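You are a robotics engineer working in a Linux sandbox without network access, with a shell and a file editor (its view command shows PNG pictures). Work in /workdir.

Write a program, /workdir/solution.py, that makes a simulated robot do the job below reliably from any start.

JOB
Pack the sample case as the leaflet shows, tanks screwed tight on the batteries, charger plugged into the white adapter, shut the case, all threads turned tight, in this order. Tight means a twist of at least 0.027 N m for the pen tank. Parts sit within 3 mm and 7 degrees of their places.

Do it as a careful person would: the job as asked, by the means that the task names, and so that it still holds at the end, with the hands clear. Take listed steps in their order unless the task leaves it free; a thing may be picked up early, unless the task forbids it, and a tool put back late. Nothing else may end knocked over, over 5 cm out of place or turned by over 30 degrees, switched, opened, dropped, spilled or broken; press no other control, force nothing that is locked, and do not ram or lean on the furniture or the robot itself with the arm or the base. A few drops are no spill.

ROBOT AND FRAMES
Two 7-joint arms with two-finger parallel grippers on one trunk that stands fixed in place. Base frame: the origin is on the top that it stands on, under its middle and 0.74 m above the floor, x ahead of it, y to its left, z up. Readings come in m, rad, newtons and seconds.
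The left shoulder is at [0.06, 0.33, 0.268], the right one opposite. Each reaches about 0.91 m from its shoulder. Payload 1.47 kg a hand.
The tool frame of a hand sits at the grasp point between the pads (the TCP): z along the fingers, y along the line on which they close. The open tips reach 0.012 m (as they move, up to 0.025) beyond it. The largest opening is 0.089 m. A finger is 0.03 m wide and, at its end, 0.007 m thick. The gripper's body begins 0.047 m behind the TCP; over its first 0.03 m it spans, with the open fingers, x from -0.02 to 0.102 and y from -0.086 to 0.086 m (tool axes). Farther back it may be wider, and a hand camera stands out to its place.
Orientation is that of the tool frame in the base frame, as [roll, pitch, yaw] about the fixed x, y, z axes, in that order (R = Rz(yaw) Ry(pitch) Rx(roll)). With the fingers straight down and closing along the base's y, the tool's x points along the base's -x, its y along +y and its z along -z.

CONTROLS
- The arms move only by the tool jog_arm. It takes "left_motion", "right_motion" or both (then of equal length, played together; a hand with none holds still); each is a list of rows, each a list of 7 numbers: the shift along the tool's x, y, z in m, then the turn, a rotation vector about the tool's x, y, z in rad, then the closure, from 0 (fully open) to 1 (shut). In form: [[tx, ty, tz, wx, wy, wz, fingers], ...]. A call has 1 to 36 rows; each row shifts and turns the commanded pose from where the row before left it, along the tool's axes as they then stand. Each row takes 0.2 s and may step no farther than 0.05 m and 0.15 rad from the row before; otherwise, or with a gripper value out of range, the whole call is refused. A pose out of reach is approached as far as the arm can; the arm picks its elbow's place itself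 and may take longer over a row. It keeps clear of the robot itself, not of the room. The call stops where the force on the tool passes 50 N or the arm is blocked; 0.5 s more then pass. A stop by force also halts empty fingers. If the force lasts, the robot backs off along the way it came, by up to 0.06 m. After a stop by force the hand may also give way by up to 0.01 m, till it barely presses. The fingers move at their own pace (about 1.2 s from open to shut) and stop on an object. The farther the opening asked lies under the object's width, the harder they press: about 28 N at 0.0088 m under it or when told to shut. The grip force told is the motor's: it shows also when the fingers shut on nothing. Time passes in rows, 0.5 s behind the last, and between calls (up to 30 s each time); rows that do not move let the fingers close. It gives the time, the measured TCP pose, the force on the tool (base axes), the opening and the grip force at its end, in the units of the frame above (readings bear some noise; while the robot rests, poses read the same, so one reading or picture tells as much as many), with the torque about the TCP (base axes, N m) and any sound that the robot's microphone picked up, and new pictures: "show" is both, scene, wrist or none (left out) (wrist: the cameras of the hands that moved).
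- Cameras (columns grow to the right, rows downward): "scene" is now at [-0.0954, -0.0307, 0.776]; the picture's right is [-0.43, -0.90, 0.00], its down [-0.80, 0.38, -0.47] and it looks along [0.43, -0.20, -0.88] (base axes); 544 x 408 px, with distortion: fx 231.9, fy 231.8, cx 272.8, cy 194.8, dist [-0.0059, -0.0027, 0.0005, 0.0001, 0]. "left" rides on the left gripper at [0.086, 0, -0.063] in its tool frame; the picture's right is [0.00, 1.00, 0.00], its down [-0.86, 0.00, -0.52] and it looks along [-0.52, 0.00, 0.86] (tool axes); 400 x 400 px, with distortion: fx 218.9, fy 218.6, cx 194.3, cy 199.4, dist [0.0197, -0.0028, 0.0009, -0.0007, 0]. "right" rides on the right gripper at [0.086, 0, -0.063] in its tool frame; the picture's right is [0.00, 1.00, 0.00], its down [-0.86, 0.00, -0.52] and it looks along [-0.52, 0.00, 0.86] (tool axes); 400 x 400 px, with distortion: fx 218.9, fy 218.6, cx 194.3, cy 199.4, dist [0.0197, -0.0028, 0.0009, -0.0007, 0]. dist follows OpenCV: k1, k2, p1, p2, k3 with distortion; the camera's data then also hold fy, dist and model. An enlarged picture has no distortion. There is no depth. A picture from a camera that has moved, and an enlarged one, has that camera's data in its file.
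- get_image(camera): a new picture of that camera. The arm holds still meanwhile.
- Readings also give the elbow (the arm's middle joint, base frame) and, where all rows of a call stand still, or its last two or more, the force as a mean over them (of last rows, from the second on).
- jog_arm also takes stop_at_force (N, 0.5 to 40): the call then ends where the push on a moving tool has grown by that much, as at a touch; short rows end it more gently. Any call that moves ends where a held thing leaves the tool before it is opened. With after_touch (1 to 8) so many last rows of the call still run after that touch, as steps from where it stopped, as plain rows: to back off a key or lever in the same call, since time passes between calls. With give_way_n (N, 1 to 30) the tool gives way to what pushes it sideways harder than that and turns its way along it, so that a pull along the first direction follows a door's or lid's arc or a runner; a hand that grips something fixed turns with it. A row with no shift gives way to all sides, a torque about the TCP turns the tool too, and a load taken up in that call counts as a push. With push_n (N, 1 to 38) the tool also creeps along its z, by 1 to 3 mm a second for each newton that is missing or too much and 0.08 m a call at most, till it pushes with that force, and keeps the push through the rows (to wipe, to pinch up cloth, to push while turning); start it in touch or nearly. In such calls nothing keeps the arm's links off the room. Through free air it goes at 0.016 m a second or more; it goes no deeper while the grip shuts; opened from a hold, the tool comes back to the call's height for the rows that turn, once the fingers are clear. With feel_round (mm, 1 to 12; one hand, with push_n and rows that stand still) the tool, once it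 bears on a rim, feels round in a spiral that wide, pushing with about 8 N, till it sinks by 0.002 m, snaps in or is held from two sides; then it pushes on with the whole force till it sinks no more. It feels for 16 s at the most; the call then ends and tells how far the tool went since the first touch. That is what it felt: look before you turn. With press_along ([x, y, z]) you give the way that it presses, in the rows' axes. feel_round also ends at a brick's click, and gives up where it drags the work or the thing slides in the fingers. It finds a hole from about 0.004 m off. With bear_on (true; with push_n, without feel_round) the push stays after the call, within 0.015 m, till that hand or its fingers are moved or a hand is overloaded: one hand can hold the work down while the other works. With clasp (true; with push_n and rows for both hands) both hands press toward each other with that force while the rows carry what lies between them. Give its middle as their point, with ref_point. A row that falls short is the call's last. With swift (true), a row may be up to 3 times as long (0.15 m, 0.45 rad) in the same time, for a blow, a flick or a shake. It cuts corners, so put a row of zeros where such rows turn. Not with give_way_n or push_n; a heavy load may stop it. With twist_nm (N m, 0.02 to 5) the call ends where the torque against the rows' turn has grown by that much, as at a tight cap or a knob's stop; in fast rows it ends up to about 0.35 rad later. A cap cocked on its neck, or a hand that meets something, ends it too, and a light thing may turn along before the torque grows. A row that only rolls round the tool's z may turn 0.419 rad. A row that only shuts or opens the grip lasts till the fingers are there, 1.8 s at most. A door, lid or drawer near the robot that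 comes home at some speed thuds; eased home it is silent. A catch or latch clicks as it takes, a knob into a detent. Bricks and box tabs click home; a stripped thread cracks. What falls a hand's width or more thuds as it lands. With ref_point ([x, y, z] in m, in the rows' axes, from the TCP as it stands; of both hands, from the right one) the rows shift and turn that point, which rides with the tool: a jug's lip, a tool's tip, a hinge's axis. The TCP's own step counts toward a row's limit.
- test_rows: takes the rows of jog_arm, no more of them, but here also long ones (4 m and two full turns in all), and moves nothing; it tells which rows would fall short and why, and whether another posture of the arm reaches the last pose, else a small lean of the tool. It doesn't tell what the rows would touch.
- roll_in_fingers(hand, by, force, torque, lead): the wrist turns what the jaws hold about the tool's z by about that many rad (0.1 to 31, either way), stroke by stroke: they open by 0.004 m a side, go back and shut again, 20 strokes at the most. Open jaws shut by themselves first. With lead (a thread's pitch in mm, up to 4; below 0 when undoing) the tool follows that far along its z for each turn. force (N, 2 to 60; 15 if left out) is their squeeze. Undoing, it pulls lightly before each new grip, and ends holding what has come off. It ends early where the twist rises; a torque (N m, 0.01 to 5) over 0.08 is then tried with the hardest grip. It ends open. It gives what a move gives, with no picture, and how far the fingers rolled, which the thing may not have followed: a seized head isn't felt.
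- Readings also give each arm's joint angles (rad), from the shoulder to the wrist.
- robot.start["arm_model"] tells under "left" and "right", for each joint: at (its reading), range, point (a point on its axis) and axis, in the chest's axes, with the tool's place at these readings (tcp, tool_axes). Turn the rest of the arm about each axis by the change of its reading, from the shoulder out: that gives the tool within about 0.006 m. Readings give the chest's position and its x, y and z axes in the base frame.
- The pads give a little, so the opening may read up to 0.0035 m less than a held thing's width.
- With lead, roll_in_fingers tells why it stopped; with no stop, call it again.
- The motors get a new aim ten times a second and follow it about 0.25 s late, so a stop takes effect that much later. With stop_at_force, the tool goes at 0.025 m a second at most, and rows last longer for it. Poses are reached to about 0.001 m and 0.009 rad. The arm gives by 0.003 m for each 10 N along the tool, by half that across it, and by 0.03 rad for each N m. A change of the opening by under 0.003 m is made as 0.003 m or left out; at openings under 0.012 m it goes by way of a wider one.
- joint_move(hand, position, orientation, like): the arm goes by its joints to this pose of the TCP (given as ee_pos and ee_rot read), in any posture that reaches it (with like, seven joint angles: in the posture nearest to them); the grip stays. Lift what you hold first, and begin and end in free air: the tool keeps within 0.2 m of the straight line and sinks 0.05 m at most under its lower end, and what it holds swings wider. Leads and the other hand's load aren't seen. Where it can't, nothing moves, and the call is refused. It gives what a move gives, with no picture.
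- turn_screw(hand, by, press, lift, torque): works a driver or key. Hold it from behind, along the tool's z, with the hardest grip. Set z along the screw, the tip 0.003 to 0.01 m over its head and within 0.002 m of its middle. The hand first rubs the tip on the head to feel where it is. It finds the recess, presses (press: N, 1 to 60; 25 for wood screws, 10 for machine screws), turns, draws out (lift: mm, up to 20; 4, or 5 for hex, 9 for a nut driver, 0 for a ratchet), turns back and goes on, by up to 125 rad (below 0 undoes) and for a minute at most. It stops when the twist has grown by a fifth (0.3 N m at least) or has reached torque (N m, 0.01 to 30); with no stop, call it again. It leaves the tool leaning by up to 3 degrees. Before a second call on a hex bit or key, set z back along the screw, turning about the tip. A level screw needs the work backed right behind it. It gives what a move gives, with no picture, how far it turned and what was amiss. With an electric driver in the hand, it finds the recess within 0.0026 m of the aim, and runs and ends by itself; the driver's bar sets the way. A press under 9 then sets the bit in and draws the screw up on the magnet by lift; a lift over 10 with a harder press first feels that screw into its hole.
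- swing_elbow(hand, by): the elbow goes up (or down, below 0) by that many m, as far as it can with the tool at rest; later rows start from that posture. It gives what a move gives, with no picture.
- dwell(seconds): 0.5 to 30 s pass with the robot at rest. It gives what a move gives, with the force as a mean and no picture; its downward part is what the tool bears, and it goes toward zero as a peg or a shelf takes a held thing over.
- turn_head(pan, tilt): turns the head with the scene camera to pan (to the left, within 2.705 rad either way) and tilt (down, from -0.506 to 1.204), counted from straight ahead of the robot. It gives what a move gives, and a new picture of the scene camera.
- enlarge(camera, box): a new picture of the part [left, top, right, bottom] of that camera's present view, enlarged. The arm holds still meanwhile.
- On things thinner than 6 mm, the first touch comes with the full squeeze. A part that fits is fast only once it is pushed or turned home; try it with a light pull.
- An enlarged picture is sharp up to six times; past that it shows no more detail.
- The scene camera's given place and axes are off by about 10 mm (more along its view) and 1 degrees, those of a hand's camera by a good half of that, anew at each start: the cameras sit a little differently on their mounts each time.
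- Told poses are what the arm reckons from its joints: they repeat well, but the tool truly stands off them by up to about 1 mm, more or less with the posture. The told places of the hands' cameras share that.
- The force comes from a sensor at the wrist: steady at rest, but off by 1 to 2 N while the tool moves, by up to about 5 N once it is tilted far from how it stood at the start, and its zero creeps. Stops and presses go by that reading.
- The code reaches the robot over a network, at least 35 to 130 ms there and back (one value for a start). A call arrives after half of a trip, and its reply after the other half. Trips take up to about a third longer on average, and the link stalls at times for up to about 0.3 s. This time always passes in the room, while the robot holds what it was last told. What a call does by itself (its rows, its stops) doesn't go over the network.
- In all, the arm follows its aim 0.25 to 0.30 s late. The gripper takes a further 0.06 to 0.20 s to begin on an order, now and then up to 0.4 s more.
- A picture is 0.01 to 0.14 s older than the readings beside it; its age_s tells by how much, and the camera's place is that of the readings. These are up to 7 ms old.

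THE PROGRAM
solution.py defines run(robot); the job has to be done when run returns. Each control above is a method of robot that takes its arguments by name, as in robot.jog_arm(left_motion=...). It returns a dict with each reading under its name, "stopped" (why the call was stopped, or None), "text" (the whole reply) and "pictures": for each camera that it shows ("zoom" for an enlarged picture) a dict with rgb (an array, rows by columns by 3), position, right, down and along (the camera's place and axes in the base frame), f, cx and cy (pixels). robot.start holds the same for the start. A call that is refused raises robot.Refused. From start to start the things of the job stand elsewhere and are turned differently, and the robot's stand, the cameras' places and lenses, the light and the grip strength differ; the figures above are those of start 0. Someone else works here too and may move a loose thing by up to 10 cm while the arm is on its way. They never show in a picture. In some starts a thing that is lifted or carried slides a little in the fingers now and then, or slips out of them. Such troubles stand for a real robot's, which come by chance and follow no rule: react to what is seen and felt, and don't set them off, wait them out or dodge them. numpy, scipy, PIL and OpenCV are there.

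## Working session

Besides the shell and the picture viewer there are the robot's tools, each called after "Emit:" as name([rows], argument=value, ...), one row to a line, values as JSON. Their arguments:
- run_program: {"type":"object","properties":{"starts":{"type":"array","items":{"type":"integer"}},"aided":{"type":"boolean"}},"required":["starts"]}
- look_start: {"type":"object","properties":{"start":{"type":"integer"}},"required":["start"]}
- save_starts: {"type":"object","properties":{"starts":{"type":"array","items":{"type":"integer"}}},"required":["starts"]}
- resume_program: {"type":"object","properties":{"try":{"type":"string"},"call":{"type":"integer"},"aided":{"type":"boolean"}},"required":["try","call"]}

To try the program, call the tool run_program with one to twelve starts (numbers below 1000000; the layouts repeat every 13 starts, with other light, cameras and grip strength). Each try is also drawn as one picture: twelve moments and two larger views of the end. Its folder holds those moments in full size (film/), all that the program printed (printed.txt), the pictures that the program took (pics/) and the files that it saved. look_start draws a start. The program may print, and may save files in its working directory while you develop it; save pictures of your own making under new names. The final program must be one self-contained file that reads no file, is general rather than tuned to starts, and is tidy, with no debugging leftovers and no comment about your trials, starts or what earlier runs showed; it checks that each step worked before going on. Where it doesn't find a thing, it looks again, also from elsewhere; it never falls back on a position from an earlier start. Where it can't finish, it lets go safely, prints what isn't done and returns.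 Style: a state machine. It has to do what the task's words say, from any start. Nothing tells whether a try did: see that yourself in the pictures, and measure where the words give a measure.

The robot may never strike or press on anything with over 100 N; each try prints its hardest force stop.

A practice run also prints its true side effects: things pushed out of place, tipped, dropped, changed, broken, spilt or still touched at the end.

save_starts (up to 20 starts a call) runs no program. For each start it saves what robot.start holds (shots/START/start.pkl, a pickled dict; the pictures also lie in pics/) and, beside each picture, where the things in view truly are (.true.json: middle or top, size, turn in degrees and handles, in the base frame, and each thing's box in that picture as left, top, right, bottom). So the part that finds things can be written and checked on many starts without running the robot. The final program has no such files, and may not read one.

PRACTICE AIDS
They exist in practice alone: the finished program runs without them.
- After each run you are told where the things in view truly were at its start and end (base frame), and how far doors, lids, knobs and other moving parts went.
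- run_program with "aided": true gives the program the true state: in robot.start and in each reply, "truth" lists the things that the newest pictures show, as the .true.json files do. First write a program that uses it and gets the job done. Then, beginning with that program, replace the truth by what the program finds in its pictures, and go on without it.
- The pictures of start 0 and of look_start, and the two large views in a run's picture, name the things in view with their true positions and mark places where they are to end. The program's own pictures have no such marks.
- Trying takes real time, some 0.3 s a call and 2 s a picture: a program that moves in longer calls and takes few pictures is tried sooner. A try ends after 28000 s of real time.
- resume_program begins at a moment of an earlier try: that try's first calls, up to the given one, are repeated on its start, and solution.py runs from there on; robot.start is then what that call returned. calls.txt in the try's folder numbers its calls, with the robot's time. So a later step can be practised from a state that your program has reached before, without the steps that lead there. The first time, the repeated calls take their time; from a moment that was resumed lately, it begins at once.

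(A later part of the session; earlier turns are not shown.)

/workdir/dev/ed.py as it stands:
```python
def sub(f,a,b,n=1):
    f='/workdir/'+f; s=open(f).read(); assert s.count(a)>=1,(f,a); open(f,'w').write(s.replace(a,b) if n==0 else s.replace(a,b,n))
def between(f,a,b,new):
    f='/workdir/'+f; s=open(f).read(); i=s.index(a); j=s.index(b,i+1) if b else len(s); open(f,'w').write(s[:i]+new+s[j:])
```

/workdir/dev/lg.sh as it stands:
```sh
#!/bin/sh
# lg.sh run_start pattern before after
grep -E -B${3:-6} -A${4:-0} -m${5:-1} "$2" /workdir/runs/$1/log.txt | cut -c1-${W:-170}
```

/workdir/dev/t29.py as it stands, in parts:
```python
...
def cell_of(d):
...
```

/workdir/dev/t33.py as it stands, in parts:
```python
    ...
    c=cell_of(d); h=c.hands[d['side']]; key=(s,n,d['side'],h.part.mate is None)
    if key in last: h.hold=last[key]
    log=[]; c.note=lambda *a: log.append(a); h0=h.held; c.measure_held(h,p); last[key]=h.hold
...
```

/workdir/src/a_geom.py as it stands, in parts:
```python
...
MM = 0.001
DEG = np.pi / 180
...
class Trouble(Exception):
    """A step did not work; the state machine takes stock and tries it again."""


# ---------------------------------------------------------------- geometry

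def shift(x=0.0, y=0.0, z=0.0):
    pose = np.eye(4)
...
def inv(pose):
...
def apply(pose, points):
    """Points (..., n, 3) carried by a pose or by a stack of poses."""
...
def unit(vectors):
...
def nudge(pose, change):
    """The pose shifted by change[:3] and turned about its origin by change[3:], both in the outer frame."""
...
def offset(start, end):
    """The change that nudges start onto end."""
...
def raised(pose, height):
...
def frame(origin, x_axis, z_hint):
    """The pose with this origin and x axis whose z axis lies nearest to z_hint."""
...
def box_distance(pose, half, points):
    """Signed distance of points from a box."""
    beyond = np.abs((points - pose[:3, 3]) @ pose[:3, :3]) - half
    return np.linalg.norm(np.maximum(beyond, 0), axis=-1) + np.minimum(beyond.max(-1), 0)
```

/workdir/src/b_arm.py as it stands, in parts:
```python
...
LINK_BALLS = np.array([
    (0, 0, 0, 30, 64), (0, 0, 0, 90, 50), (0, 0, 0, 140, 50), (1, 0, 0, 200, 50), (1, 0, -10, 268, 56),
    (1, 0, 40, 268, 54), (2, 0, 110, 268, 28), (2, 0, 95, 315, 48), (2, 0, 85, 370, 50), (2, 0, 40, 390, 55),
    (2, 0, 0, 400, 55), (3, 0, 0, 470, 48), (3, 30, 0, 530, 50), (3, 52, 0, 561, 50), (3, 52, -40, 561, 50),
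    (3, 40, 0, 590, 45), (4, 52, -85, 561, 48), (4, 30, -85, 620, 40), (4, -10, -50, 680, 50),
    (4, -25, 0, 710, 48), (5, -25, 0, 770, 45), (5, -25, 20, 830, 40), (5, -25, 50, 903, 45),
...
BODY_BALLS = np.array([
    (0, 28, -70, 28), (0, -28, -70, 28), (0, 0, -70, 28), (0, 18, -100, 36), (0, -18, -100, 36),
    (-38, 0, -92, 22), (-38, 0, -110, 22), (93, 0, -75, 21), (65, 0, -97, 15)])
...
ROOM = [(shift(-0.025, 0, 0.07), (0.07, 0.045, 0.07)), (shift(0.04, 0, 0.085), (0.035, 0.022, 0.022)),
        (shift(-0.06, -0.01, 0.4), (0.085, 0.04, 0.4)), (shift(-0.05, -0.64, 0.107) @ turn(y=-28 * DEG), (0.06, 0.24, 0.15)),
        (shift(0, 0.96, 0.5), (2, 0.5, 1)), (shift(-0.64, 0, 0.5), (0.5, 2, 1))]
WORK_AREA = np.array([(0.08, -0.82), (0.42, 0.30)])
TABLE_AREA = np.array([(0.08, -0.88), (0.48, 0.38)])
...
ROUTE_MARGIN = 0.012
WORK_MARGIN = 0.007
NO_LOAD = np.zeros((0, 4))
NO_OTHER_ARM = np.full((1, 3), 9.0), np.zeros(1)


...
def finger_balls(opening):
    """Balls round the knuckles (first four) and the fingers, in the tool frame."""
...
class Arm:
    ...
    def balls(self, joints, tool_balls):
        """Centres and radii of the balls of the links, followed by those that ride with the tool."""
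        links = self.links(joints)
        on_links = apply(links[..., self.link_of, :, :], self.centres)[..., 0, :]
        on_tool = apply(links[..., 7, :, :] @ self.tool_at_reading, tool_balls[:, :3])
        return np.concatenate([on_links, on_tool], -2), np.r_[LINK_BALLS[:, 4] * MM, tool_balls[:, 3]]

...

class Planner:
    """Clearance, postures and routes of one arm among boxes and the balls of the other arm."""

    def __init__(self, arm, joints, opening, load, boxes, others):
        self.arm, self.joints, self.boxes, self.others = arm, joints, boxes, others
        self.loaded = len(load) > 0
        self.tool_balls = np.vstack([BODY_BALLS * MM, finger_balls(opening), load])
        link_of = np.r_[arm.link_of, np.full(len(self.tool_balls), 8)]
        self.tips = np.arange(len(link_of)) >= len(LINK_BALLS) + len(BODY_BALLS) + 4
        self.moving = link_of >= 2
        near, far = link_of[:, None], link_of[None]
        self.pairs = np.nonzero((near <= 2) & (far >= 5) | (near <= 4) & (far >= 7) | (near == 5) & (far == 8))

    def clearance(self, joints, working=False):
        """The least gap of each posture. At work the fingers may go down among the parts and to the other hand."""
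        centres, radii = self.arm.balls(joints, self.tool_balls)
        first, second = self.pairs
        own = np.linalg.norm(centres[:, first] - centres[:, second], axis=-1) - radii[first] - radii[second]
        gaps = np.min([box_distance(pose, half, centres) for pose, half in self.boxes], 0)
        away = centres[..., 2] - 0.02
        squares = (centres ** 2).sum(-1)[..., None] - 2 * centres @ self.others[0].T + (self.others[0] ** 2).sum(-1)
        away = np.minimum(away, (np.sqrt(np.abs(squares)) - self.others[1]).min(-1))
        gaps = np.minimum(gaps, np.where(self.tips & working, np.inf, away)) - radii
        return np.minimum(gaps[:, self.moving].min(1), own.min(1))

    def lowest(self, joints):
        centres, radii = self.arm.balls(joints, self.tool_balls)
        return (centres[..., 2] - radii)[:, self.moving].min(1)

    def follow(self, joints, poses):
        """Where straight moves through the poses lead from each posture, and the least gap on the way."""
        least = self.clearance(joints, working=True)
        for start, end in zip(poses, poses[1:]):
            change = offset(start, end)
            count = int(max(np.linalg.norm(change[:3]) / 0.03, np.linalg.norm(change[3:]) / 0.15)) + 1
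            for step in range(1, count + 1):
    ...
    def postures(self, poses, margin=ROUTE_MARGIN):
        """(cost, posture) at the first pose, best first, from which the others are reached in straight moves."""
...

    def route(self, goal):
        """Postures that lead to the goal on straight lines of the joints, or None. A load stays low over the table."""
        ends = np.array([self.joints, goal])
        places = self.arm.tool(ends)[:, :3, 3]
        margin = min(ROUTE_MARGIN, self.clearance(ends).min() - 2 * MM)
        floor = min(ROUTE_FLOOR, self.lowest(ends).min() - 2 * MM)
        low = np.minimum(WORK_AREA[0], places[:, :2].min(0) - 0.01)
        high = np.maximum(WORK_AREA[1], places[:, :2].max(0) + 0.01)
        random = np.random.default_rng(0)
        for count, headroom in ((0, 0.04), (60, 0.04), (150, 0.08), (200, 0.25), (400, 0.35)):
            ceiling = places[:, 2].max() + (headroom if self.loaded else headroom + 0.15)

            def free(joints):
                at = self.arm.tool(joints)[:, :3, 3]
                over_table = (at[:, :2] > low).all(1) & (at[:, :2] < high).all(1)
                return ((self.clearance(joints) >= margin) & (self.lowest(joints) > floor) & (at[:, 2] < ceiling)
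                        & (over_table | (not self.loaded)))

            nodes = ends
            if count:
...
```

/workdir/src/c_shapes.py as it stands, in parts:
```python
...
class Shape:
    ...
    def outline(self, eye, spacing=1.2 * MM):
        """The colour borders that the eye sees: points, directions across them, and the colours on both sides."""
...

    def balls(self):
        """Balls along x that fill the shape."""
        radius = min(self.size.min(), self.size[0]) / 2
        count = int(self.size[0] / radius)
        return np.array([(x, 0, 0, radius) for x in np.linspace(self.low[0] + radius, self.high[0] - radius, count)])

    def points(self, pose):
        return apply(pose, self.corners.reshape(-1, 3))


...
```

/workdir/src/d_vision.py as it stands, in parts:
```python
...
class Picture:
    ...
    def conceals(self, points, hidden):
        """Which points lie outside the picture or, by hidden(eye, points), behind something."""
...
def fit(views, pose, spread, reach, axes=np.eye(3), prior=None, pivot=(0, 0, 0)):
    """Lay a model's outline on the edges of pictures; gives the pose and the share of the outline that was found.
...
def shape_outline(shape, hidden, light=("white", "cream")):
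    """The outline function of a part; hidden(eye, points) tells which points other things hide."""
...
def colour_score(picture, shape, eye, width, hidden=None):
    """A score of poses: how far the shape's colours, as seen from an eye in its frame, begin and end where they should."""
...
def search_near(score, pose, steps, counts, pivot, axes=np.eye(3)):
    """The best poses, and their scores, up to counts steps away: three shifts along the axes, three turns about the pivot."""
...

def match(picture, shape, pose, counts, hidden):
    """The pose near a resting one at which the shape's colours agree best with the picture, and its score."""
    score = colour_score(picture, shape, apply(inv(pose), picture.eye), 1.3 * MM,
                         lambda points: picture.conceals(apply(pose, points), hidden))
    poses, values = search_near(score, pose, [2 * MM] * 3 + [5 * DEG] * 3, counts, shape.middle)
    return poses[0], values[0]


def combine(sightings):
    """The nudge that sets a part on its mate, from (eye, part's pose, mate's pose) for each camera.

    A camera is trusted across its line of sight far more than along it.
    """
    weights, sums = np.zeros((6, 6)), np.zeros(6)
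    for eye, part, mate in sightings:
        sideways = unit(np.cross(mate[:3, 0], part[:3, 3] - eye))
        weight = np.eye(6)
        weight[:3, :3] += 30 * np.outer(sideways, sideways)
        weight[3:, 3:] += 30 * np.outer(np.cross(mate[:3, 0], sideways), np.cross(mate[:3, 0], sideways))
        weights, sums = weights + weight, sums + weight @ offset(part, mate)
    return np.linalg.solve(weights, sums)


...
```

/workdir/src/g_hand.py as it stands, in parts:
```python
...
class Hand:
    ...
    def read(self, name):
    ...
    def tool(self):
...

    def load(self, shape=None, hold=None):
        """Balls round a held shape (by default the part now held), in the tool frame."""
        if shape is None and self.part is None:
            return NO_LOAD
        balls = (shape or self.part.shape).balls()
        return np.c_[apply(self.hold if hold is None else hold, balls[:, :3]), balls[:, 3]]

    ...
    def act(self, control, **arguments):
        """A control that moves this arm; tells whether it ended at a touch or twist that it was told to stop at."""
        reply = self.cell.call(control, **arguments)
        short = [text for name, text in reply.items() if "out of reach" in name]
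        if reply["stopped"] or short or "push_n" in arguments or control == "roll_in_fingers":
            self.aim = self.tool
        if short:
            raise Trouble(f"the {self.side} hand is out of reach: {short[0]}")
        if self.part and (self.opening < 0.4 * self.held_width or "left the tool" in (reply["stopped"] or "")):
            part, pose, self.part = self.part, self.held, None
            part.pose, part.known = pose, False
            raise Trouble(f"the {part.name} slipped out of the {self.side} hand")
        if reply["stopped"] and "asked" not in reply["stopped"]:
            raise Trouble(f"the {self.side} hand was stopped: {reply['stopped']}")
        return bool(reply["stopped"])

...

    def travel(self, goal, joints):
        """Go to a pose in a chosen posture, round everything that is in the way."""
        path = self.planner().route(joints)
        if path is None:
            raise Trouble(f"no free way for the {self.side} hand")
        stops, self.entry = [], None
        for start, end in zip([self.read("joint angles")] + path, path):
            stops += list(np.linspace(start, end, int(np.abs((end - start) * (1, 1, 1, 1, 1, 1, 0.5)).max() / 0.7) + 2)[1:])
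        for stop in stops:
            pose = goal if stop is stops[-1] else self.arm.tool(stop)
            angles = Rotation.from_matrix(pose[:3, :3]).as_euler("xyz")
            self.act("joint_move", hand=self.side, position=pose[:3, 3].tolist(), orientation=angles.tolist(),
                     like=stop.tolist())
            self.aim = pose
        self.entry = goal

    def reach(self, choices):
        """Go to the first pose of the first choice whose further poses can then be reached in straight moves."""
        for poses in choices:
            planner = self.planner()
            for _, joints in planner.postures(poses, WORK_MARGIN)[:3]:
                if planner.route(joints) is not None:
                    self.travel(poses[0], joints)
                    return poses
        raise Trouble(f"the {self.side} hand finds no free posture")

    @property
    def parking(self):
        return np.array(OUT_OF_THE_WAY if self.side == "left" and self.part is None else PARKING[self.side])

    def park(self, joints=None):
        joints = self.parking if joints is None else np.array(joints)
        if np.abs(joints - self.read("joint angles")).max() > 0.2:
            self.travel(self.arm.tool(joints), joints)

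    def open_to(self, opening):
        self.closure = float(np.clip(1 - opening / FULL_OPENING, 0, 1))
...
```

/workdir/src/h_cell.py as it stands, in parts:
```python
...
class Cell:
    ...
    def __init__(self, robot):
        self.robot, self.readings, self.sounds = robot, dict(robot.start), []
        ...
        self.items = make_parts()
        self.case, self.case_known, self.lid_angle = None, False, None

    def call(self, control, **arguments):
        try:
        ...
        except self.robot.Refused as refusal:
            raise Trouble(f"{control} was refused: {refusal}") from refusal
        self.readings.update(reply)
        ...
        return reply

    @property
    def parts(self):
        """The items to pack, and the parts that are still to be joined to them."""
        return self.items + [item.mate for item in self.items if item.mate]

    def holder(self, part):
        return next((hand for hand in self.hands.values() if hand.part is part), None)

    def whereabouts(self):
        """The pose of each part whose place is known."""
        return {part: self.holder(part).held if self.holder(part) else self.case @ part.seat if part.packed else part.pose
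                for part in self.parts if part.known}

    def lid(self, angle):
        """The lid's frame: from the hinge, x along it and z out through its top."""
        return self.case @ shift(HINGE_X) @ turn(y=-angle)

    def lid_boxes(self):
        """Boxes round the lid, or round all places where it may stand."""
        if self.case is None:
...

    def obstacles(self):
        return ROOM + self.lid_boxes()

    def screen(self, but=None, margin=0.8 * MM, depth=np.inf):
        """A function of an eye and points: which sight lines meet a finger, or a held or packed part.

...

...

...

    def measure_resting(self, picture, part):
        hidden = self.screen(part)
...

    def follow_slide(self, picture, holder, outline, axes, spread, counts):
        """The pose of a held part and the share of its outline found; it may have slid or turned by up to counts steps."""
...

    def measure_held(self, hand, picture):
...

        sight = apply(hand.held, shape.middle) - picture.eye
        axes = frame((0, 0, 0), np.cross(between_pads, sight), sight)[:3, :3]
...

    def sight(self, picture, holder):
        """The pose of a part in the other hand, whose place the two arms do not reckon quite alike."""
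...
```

```bash
cd /workdir && dev/lg.sh 026_start26 "STAND_UP" 3 22 | cut -c1-130; K=.8 C=4 python3 dev/ov.py 026_start26 51 52 53 54
```

```text
PICK white adapter [call 310, t 524, real 777]
    v50 pick white adapter left 0 3.73
    v51 resting white adapter 1.0 0.97
STAND_UP white adapter [call 323, t 539, real 791]
    v52    still 0.82 [-1.91 -0.    2.49  0.03  0.18 -0.03]
    v52 held white adapter 0.82 0.8 [-1.86  0.19  2.51  0.16  0.18 -0.12]
        true white mains  [ 2.24 -0.28 -1.49] tilt 0 vs 0.28
PICK charger [call 332, t 553, real 808]
    v52 pick charger left 1 3.29
    v53 resting charger 0.92 0.76
PLUG_IN charger [call 341, t 565, real 820]
    v54 resting white adapter 1.0 0.87
    v55 resting white adapter 0.96 0.91
    v55    still 0.98 [ 1.05 -0.39 -0.78  0.2  -0.31  0.33]
    v55 sight charger 0.98 [ 1.22 -0.44 -0.    0.16  0.27 -0.38]
    v56    still 0.76 [ 0.35 -0.04 -0.31  0.01  0.01 -0.  ]
    v56    slid? 0.93 [ 0.05 -0.03 -0.52  0.    2.13 -0.  ]
    v56    slid? 0.93 [ 0.04 -0.04 -0.51  0.    2.11  0.  ]
    v56    slid? 0.93 [ 0.04 -0.04 -0.51  0.    2.11  0.  ]
    v56 held charger 0.93 0.92 [ 0.44 -0.08 -0.29 -0.1   2.13  0.06]
        true plug-in char [ 0.96  0.32 -0.1 ] tilt 2 vs 0.8
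    v56 resting white adapter 0.94 0.86
    v56 plug misfit [24.3   0.24 -1.98] [-0.25 -1.59 -0.03]
    v56 entered [-5.46 -0.11 -0.14] [ 0.8 -0.4 -0.9]
    [361] heard snap
    v56 pushed [0.51 0.59 0.19] [ 0.8 -0.6  1.2] ['snap']
```

View /workdir/pics/m1.png

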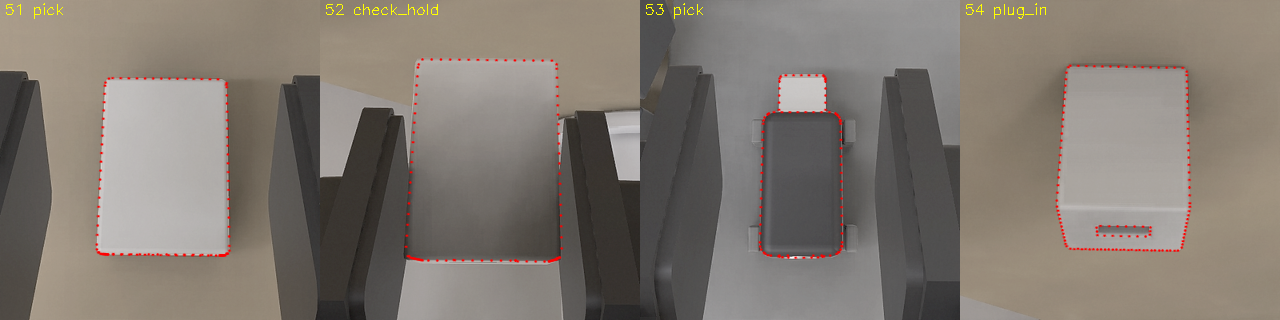

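```bash
cd /workdir && python3 - <<'E'
import sys; sys.path.insert(0,'dev')
from ed import *
between('src/h_cell.py',"        sight = apply(hand.held, shape.middle)","    def sight",'''        middle = hand.held @ shift(*shape.middle)
        sight = unit(middle[:3, 3] - picture.eye)
        axes = frame((0, 0, 0), np.cross(between_pads, sight), sight)[:3, :3]
        pose, share = self.follow_slide(picture, hand, crosswise, axes, [MM, 0.1 * MM, MM, 0.001, 0.01, 0.001],
                                        (7, 0, 0, 0, 0, 0))
        pose, whole = fit([(picture, outline)], pose, [0.01 * MM, 0.3 * MM, 0.01 * MM, 0.005, 0.0002, 0.005], MM, axes,
                          pivot=shape.middle)
        slide, swing = offset(middle, pose @ shift(*shape.middle)).reshape(2, 3)
        self.note("held", hand.part.name, share, whole, np.r_[slide @ axes / MM, swing @ axes / DEG])
        if max(share, whole) > 0.45:
            seen = np.r_[slide - (slide @ sight) * sight, (swing @ sight) * sight]
            hand.hold = inv(hand.tool) @ nudge(middle, seen) @ shift(*-shape.middle)

''')
sub('dev/t33.py',"if key in last:","if key in last and 'adapter' not in n:")
E
python3 dev/t33.py 026
```

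```text
26 15 white battery 0.55 0.67 [-6.8  0.3  0.1  0.  -0.4  0. ] err 5.1 -> -1.7
26 25 white battery 0.93 0.94 [-1.7 -0.2  0.4  0.   0.   0. ] err 1.0 -> -0.6
28 50 charger 0.81 0.89 [-1.5  0.2 -0.3  0.2  1.1 -0. ] err 1.5 -> 0.0
29 21 white battery 0.88 0.94 [-1.7 -0.6  0.8  0.1 -0.3  0.2] err 1.3 -> -0.3
29 88 coil 2 0.79 0.80 [-1.   0.   2.3 -0.  -0.1  0. ] err -0.0 -> -0.7
31 46 white adapter 0.98 0.87 [ 0.2  0.2  2.9 -0.1  2.6  0.1] err 0.7 -> 0.8
32 22 white battery 0.82 0.86 [-1.2  0.3  0.3  0.1 -0.5  0.2] err 1.4 -> 0.2
33 39 purple battery 0.83 0.96 [-1.9 -0.9 -0.3  0.2 -0.2  0.4] err 1.3 -> -0.6
34 21 white battery 0.80 0.94 [-1.5  0.9  0.1  0.1 -0.4  0.5] err 1.6 -> 0.1
34 35 purple battery 0.90 0.95 [-1.5  0.6 -0.5  0.   0.1  0.2] err 1.4 -> -0.1
37 16 tank 1 1.00 0.98 [ 1.6  0.   0.9 -0.1  1.6  0.1] err -0.5 -> 0.7
tankr 24 share [86.6 90.9] err before -0.2 0.55 after -0.3 0.39
tankl 50 share [ 96.1 100. ] err before -0.0 0.51 after 0.0 0.51
batteryr 98 share [62.6 82.6] err before -0.1 0.92 after -0.3 0.55
carr 22 share [85.8 92.6] err before -0.6 0.54 after -0.6 0.52
white adapterl 11 share [82. 96.] err before 1.2 0.59 after 1.2 0.63
chargerl 16 share [77. 84.] err before -0.4 0.61 after -0.7 0.51
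bottler 61 share [72.5 92.3] err before -0.4 0.47 after -0.3 0.43
tinl 10 share [87.6 98.2] err before -0.5 0.47 after -0.5 0.36
coilr 18 share [80.8 89.6] err before -0.2 0.44 after -0.2 0.47
coill 16 share [80.6 85. ] err before -0.1 0.73 after -0.2 0.76
chargerr 2 share [71.8 76.2] err before 0.6 0.88 after -0.1 0.17
carl 2 share [91.6 93. ] err before -0.3 0.17 after -0.3 0.12
```

```bash
cd /workdir && cp -r src old/src2
python3 - <<'E'
import sys; sys.path.insert(0,'dev')
from ed import *
f='src/b_arm.py'
sub('src/a_geom.py','''    """A step did not work; the state machine takes stock and tries it again."""
''','''    """A step did not work; the state machine takes stock and tries it again."""


class Refusal(Trouble):
    """The robot refused a call, and nothing moved."""
''')
sub(f,"NO_OTHER_ARM = np.full((1, 3), 9.0), np.zeros(1)\n","")
sub(f,"WORK_AREA =","TABLE = shift(z=-0.5), (2, 2, 0.504)\nWORK_AREA =")
sub(f,'''        """Centres and radii of the balls of the links, followed by those that ride with the tool."""''','''        """Centres and radii of the balls round the links, followed by those that ride with the tool."""''')
between(f,"class Planner","    def lowest",'''class Planner:
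    """Clearance, postures and routes of one arm.

    Nothing may touch the walls. The floors (boxes too) and the balls round other things are kept clear of as well,
    except by the finger tips and their load at work.
    """

    def __init__(self, arm, joints, opening, load, walls, floors, things):
        self.arm, self.joints, self.walls, self.floors, self.things = arm, joints, walls, floors, things
        self.loaded = len(load) > 0
        self.tool_balls = np.vstack([BODY_BALLS * MM, finger_balls(opening), load])
        link_of = np.r_[arm.link_of, np.full(len(self.tool_balls), 8)]
        self.tips = np.arange(len(link_of)) >= len(LINK_BALLS) + len(BODY_BALLS) + 4
        self.moving = link_of >= 2
        near, far = link_of[:, None], link_of[None]
        self.pairs = np.nonzero((near <= 2) & (far >= 5) | (near <= 4) & (far >= 7) | (near == 5) & (far == 8))

    def clearance(self, joints, working=False):
        """The least gap of each posture."""
        centres, radii = self.arm.balls(joints, self.tool_balls)
        first, second = self.pairs
        own = np.linalg.norm(centres[:, first] - centres[:, second], axis=-1) - radii[first] - radii[second]
        walls = np.min([box_distance(*box, centres) for box in self.walls], 0)
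        rest = np.min([box_distance(*box, centres) for box in self.floors] + [ball_distance(self.things, centres)], 0)
        gaps = np.minimum(walls, np.where(self.tips & working, np.inf, rest)) - radii
        return np.minimum(gaps[:, self.moving].min(1), own.min(1))

''')
sub(f,'''    def route(self, goal):
        """Postures that lead to the goal on straight lines of the joints, or None. A load stays low over the table."""
        ends = np.array([self.joints, goal])
''','''    def route(self, goal, shunned):
        """Postures that lead to the goal on straight lines of the joints and round the shunned ones, or None.

        A load stays low over the table.
        """
        ends = np.array([self.joints, goal])
        berths = [(posture, min(0.3, 0.8 * np.abs(ends - posture).max(1).min())) for posture in shunned]
''')
sub(f,'''                over_table = (at[:, :2] > low).all(1) & (at[:, :2] < high).all(1)
                return ((self.clearance(joints) >= margin) & (self.lowest(joints) > floor) & (at[:, 2] < ceiling)
                        & (over_table | (not self.loaded)))
''','''                over_table = (at[:, :2] > low).all(1) & (at[:, :2] < high).all(1)
                return np.all([self.clearance(joints) >= margin, self.lowest(joints) > floor, at[:, 2] < ceiling,
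                               over_table | (not self.loaded)]
                              + [np.abs(joints - posture).max(1) >= berth for posture, berth in berths], 0)
''')
sub('src/a_geom.py','''    return np.linalg.norm(np.maximum(beyond, 0), axis=-1) + np.minimum(beyond.max(-1), 0)
''','''    return np.linalg.norm(np.maximum(beyond, 0), axis=-1) + np.minimum(beyond.max(-1), 0)


def ball_distance(balls, points):
    """Signed distance of points from the nearest of some balls (x, y, z, radius)."""
    squares = (points ** 2).sum(-1)[..., None] - 2 * points @ balls[:, :3].T + (balls[:, :3] ** 2).sum(-1)
    return (np.sqrt(np.abs(squares)) - balls[:, 3]).min(-1, initial=np.inf)
''')
# shapes
between('src/c_shapes.py',"    def balls(self):","    def points",'''    def balls(self, pose):
        """Balls along x that fill the shape."""
        radius = self.size.min() / 2
        places = np.linspace(self.low[0] + radius, self.high[0] - radius, int(self.size[0] / radius))
        return np.c_[apply(pose, np.outer(places, (1, 0, 0))), np.full(len(places), radius)]

    def distance(self, pose, points):
        return box_distance(pose @ shift(*self.middle), self.size / 2, points)

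    def resting(self, rotation):
        """The pose in which the shape, turned so, rests on the origin with its middle above it."""
        return raised(rotation, np.abs(rotation[2, :3]) @ self.size / 2) @ shift(*-self.middle)

''')
# hand
f='src/g_hand.py'
between(f,"    def load(self","    def act",'''    @property
    def load(self):
        """Balls round the held part, in the tool frame."""
        return self.part.shape.balls(self.hold) if self.part else NO_LOAD

    def balls(self, joints):
        return np.c_[self.arm.balls(joints, np.vstack([BODY_BALLS * MM, finger_balls(self.opening), self.load]))]

    def planner(self, opening=None, load=None, other_parked=False, walls=None):
        cell, other = self.cell, self.other
        things = np.vstack([other.balls(other.parking if other_parked else other.read("joint angles")), cell.clutter()])
        return Planner(self.arm, self.read("joint angles"), opening or self.opening, self.load if load is None else load,
                       walls or ROOM + cell.lid_boxes(), cell.floors(), things)

''')
sub(f,"            part.pose, part.known = pose, False\n","            part.pose, part.known = pose, False\n")
between(f,"    def travel","    @property\n    def parking",'''    def travel(self, goal, joints):
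        """Go to a pose in a chosen posture, round everything that is in the way; tells whether there was a way."""
        shunned = []
        while len(shunned) < 4 and (path := self.planner().route(joints, shunned)):
            stops, self.entry = [self.read("joint angles")], None
            for end in path:
                length = np.abs((end - stops[-1]) * (1, 1, 1, 1, 1, 1, 0.5)).max()
                stops += list(np.linspace(stops[-1], end, int(length / 0.7) + 2)[1:])
            try:
                for stop in stops[1:]:
                    self.swing(goal if stop is stops[-1] else self.arm.tool(stop), stop)
            except Refusal:
                shunned.append((self.read("joint angles") + stop) / 2)
                continue
            self.entry = goal
            return True
        return False

    def swing(self, pose, joints):
        angles = Rotation.from_matrix(pose[:3, :3]).as_euler("xyz")
        self.act("joint_move", hand=self.side, position=pose[:3, 3].tolist(), orientation=angles.tolist(),
                 like=joints.tolist())
        self.aim = pose

    def reach(self, choices, margin=WORK_MARGIN, **setting):
        """Go to the first pose of the first choice whose further poses can then be reached in straight moves."""
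        for poses in choices:
            tried = []
            for _, joints in self.planner(**setting).postures(poses, margin):
                if len(tried) < 3 and all(np.abs(joints - earlier).max() > 0.25 for earlier in tried):
                    if self.travel(poses[0], joints):
                        return poses
                    tried.append(joints)
        raise Trouble(f"the {self.side} hand finds no free posture")

''')
sub(f,'''        if np.abs(joints - self.read("joint angles")).max() > 0.2:
            self.travel(self.arm.tool(joints), joints)
''','''        if np.abs(joints - self.read("joint angles")).max() > 0.2 and not self.travel(self.arm.tool(joints), joints):
            raise Trouble(f"the {self.side} hand finds no way to its parking place")
''')
sub('src/b_arm.py',"WORK_MARGIN = 0.007\n","CHOICE_MARGIN = 0.008\nWORK_MARGIN = 0.005\n")
f='src/h_cell.py'
sub(f,'raise Trouble(f"{control} was refused','raise Refusal(f"{control} was refused')
sub(f,"self.case, self.case_known, self.lid_angle = None, False, None","self.case, self.case_known, self.lid_angle, self.racks = None, False, None, NO_LOAD")
between(f,"    def obstacles","    def screen",'''    def floors(self):
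        return [TABLE] + ([] if self.case is None else [(self.case @ shift(z=-0.01), (0.09, 0.126, 0.01))])

    def clutter(self, but=None):
        """Balls round the racks and the parts that rest."""
        return np.vstack([self.racks] + [part.shape.balls(pose) for part, pose in self.whereabouts().items()
                                         if part is not but and not self.holder(part)])

''')
between(f,"    def measure_resting","    def follow_slide",'''    def measure_resting(self, part, pictures, freedom=ON_ITS_LEVEL):
        pose, score, share = locate(part.shape, part.pose, [(picture, self.screen(part)) for picture in pictures], *freedom)
        self.note("resting", part.name, score, share, offset(part.pose @ shift(*part.shape.middle), pose @ shift(*part.shape.middle)) * [1e3, 1e3, 1e3, 57, 57, 57])
        part.known = score > 0.3 and share > 0.5
        if not part.known:
            raise Trouble(f"the {part.name} is not where it was")
        part.rest_at(pose)

''')
between('src/d_vision.py',"def match(","def combine",'''# How far a resting part is sought (in steps of 2 mm and 5 degrees), and how far it may then be fitted.
ON_ITS_LEVEL = (6, 6, 0, 0, 0, 3), (5 * MM, 5 * MM, 0.5 * MM, 0.01, 0.01, 0.1)
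ANYHOW = (4, 4, 5, 1, 1, 2), (5 * MM, 5 * MM, 5 * MM, 0.1, 0.1, 0.1)


def locate(shape, pose, views, counts, spread):
    """The pose near a given one that suits (picture, hidden) pairs best, its colour score and its share of the outline."""
    def agreement(near, width):
        scores = [colour_score(picture, shape, apply(inv(near), picture.eye), width,
                               lambda points: picture.conceals(apply(near, points), hidden)) for picture, hidden in views]
        return lambda poses: np.mean([score(poses) for score in scores], 0)

    for counts in (counts, np.minimum(counts, 1)):
        pose = search_near(agreement(pose, 1.3 * MM), pose, [2 * MM] * 3 + [5 * DEG] * 3, counts, shape.middle)[0][0]
    pose, share = fit([(picture, shape_outline(shape, hidden)) for picture, hidden in views], pose, spread, 2 * MM,
                      pivot=shape.middle)
    return pose, agreement(pose, MM)(pose[None])[0], share


''')
E
```

```text
(no output)
```

```bash
cd /workdir && ls src dev && wc -l src/*.py
```

```text
dev:
ba.py
base.py
col.py
dims.py
dv.py
e1.py
e2.py
e3.py
e4.py
e5.py
e6.py
e7.py
e8.py
ed.py
f1.py
fe.pkl
he.pkl
kin.py
lay.py
lg.sh
mk.sh
mont.py
ms.pkl
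off.py
ov.py
probe.py
st.py
sv.py
t1.py
t10.py
t11.py
t12.py
t13.py
t14.py
t15.py
t16.py
t17.py
t18.py
t19.py
t2.py
t20.py
t21.py
t22.py
t23.py
t24.py
t25.py
t26.py
t27.py
t28.py
t29.py
t3.py
t30.py
t31.py
t32.py
t33.py
t4.py
t5.py
t6.py
t7.py
t8.py
t9.py
util.py
views.pkl
vis0.py
why.py

src:
a_geom.py
b_arm.py
c_shapes.py
d_vision.py
e_models.py
f_parts.py
g_hand.py
h_cell.py
h_finder.py
i_handling.py
j_pens.py
m_machine.py
   118 src/a_geom.py
   216 src/b_arm.py
   150 src/c_shapes.py
   263 src/d_vision.py
    75 src/e_models.py
    90 src/f_parts.py
   220 src/g_hand.py
   155 src/h_cell.py
   152 src/h_finder.py
   112 src/i_handling.py
   225 src/j_pens.py
   192 src/m_machine.py
  1968 total
```

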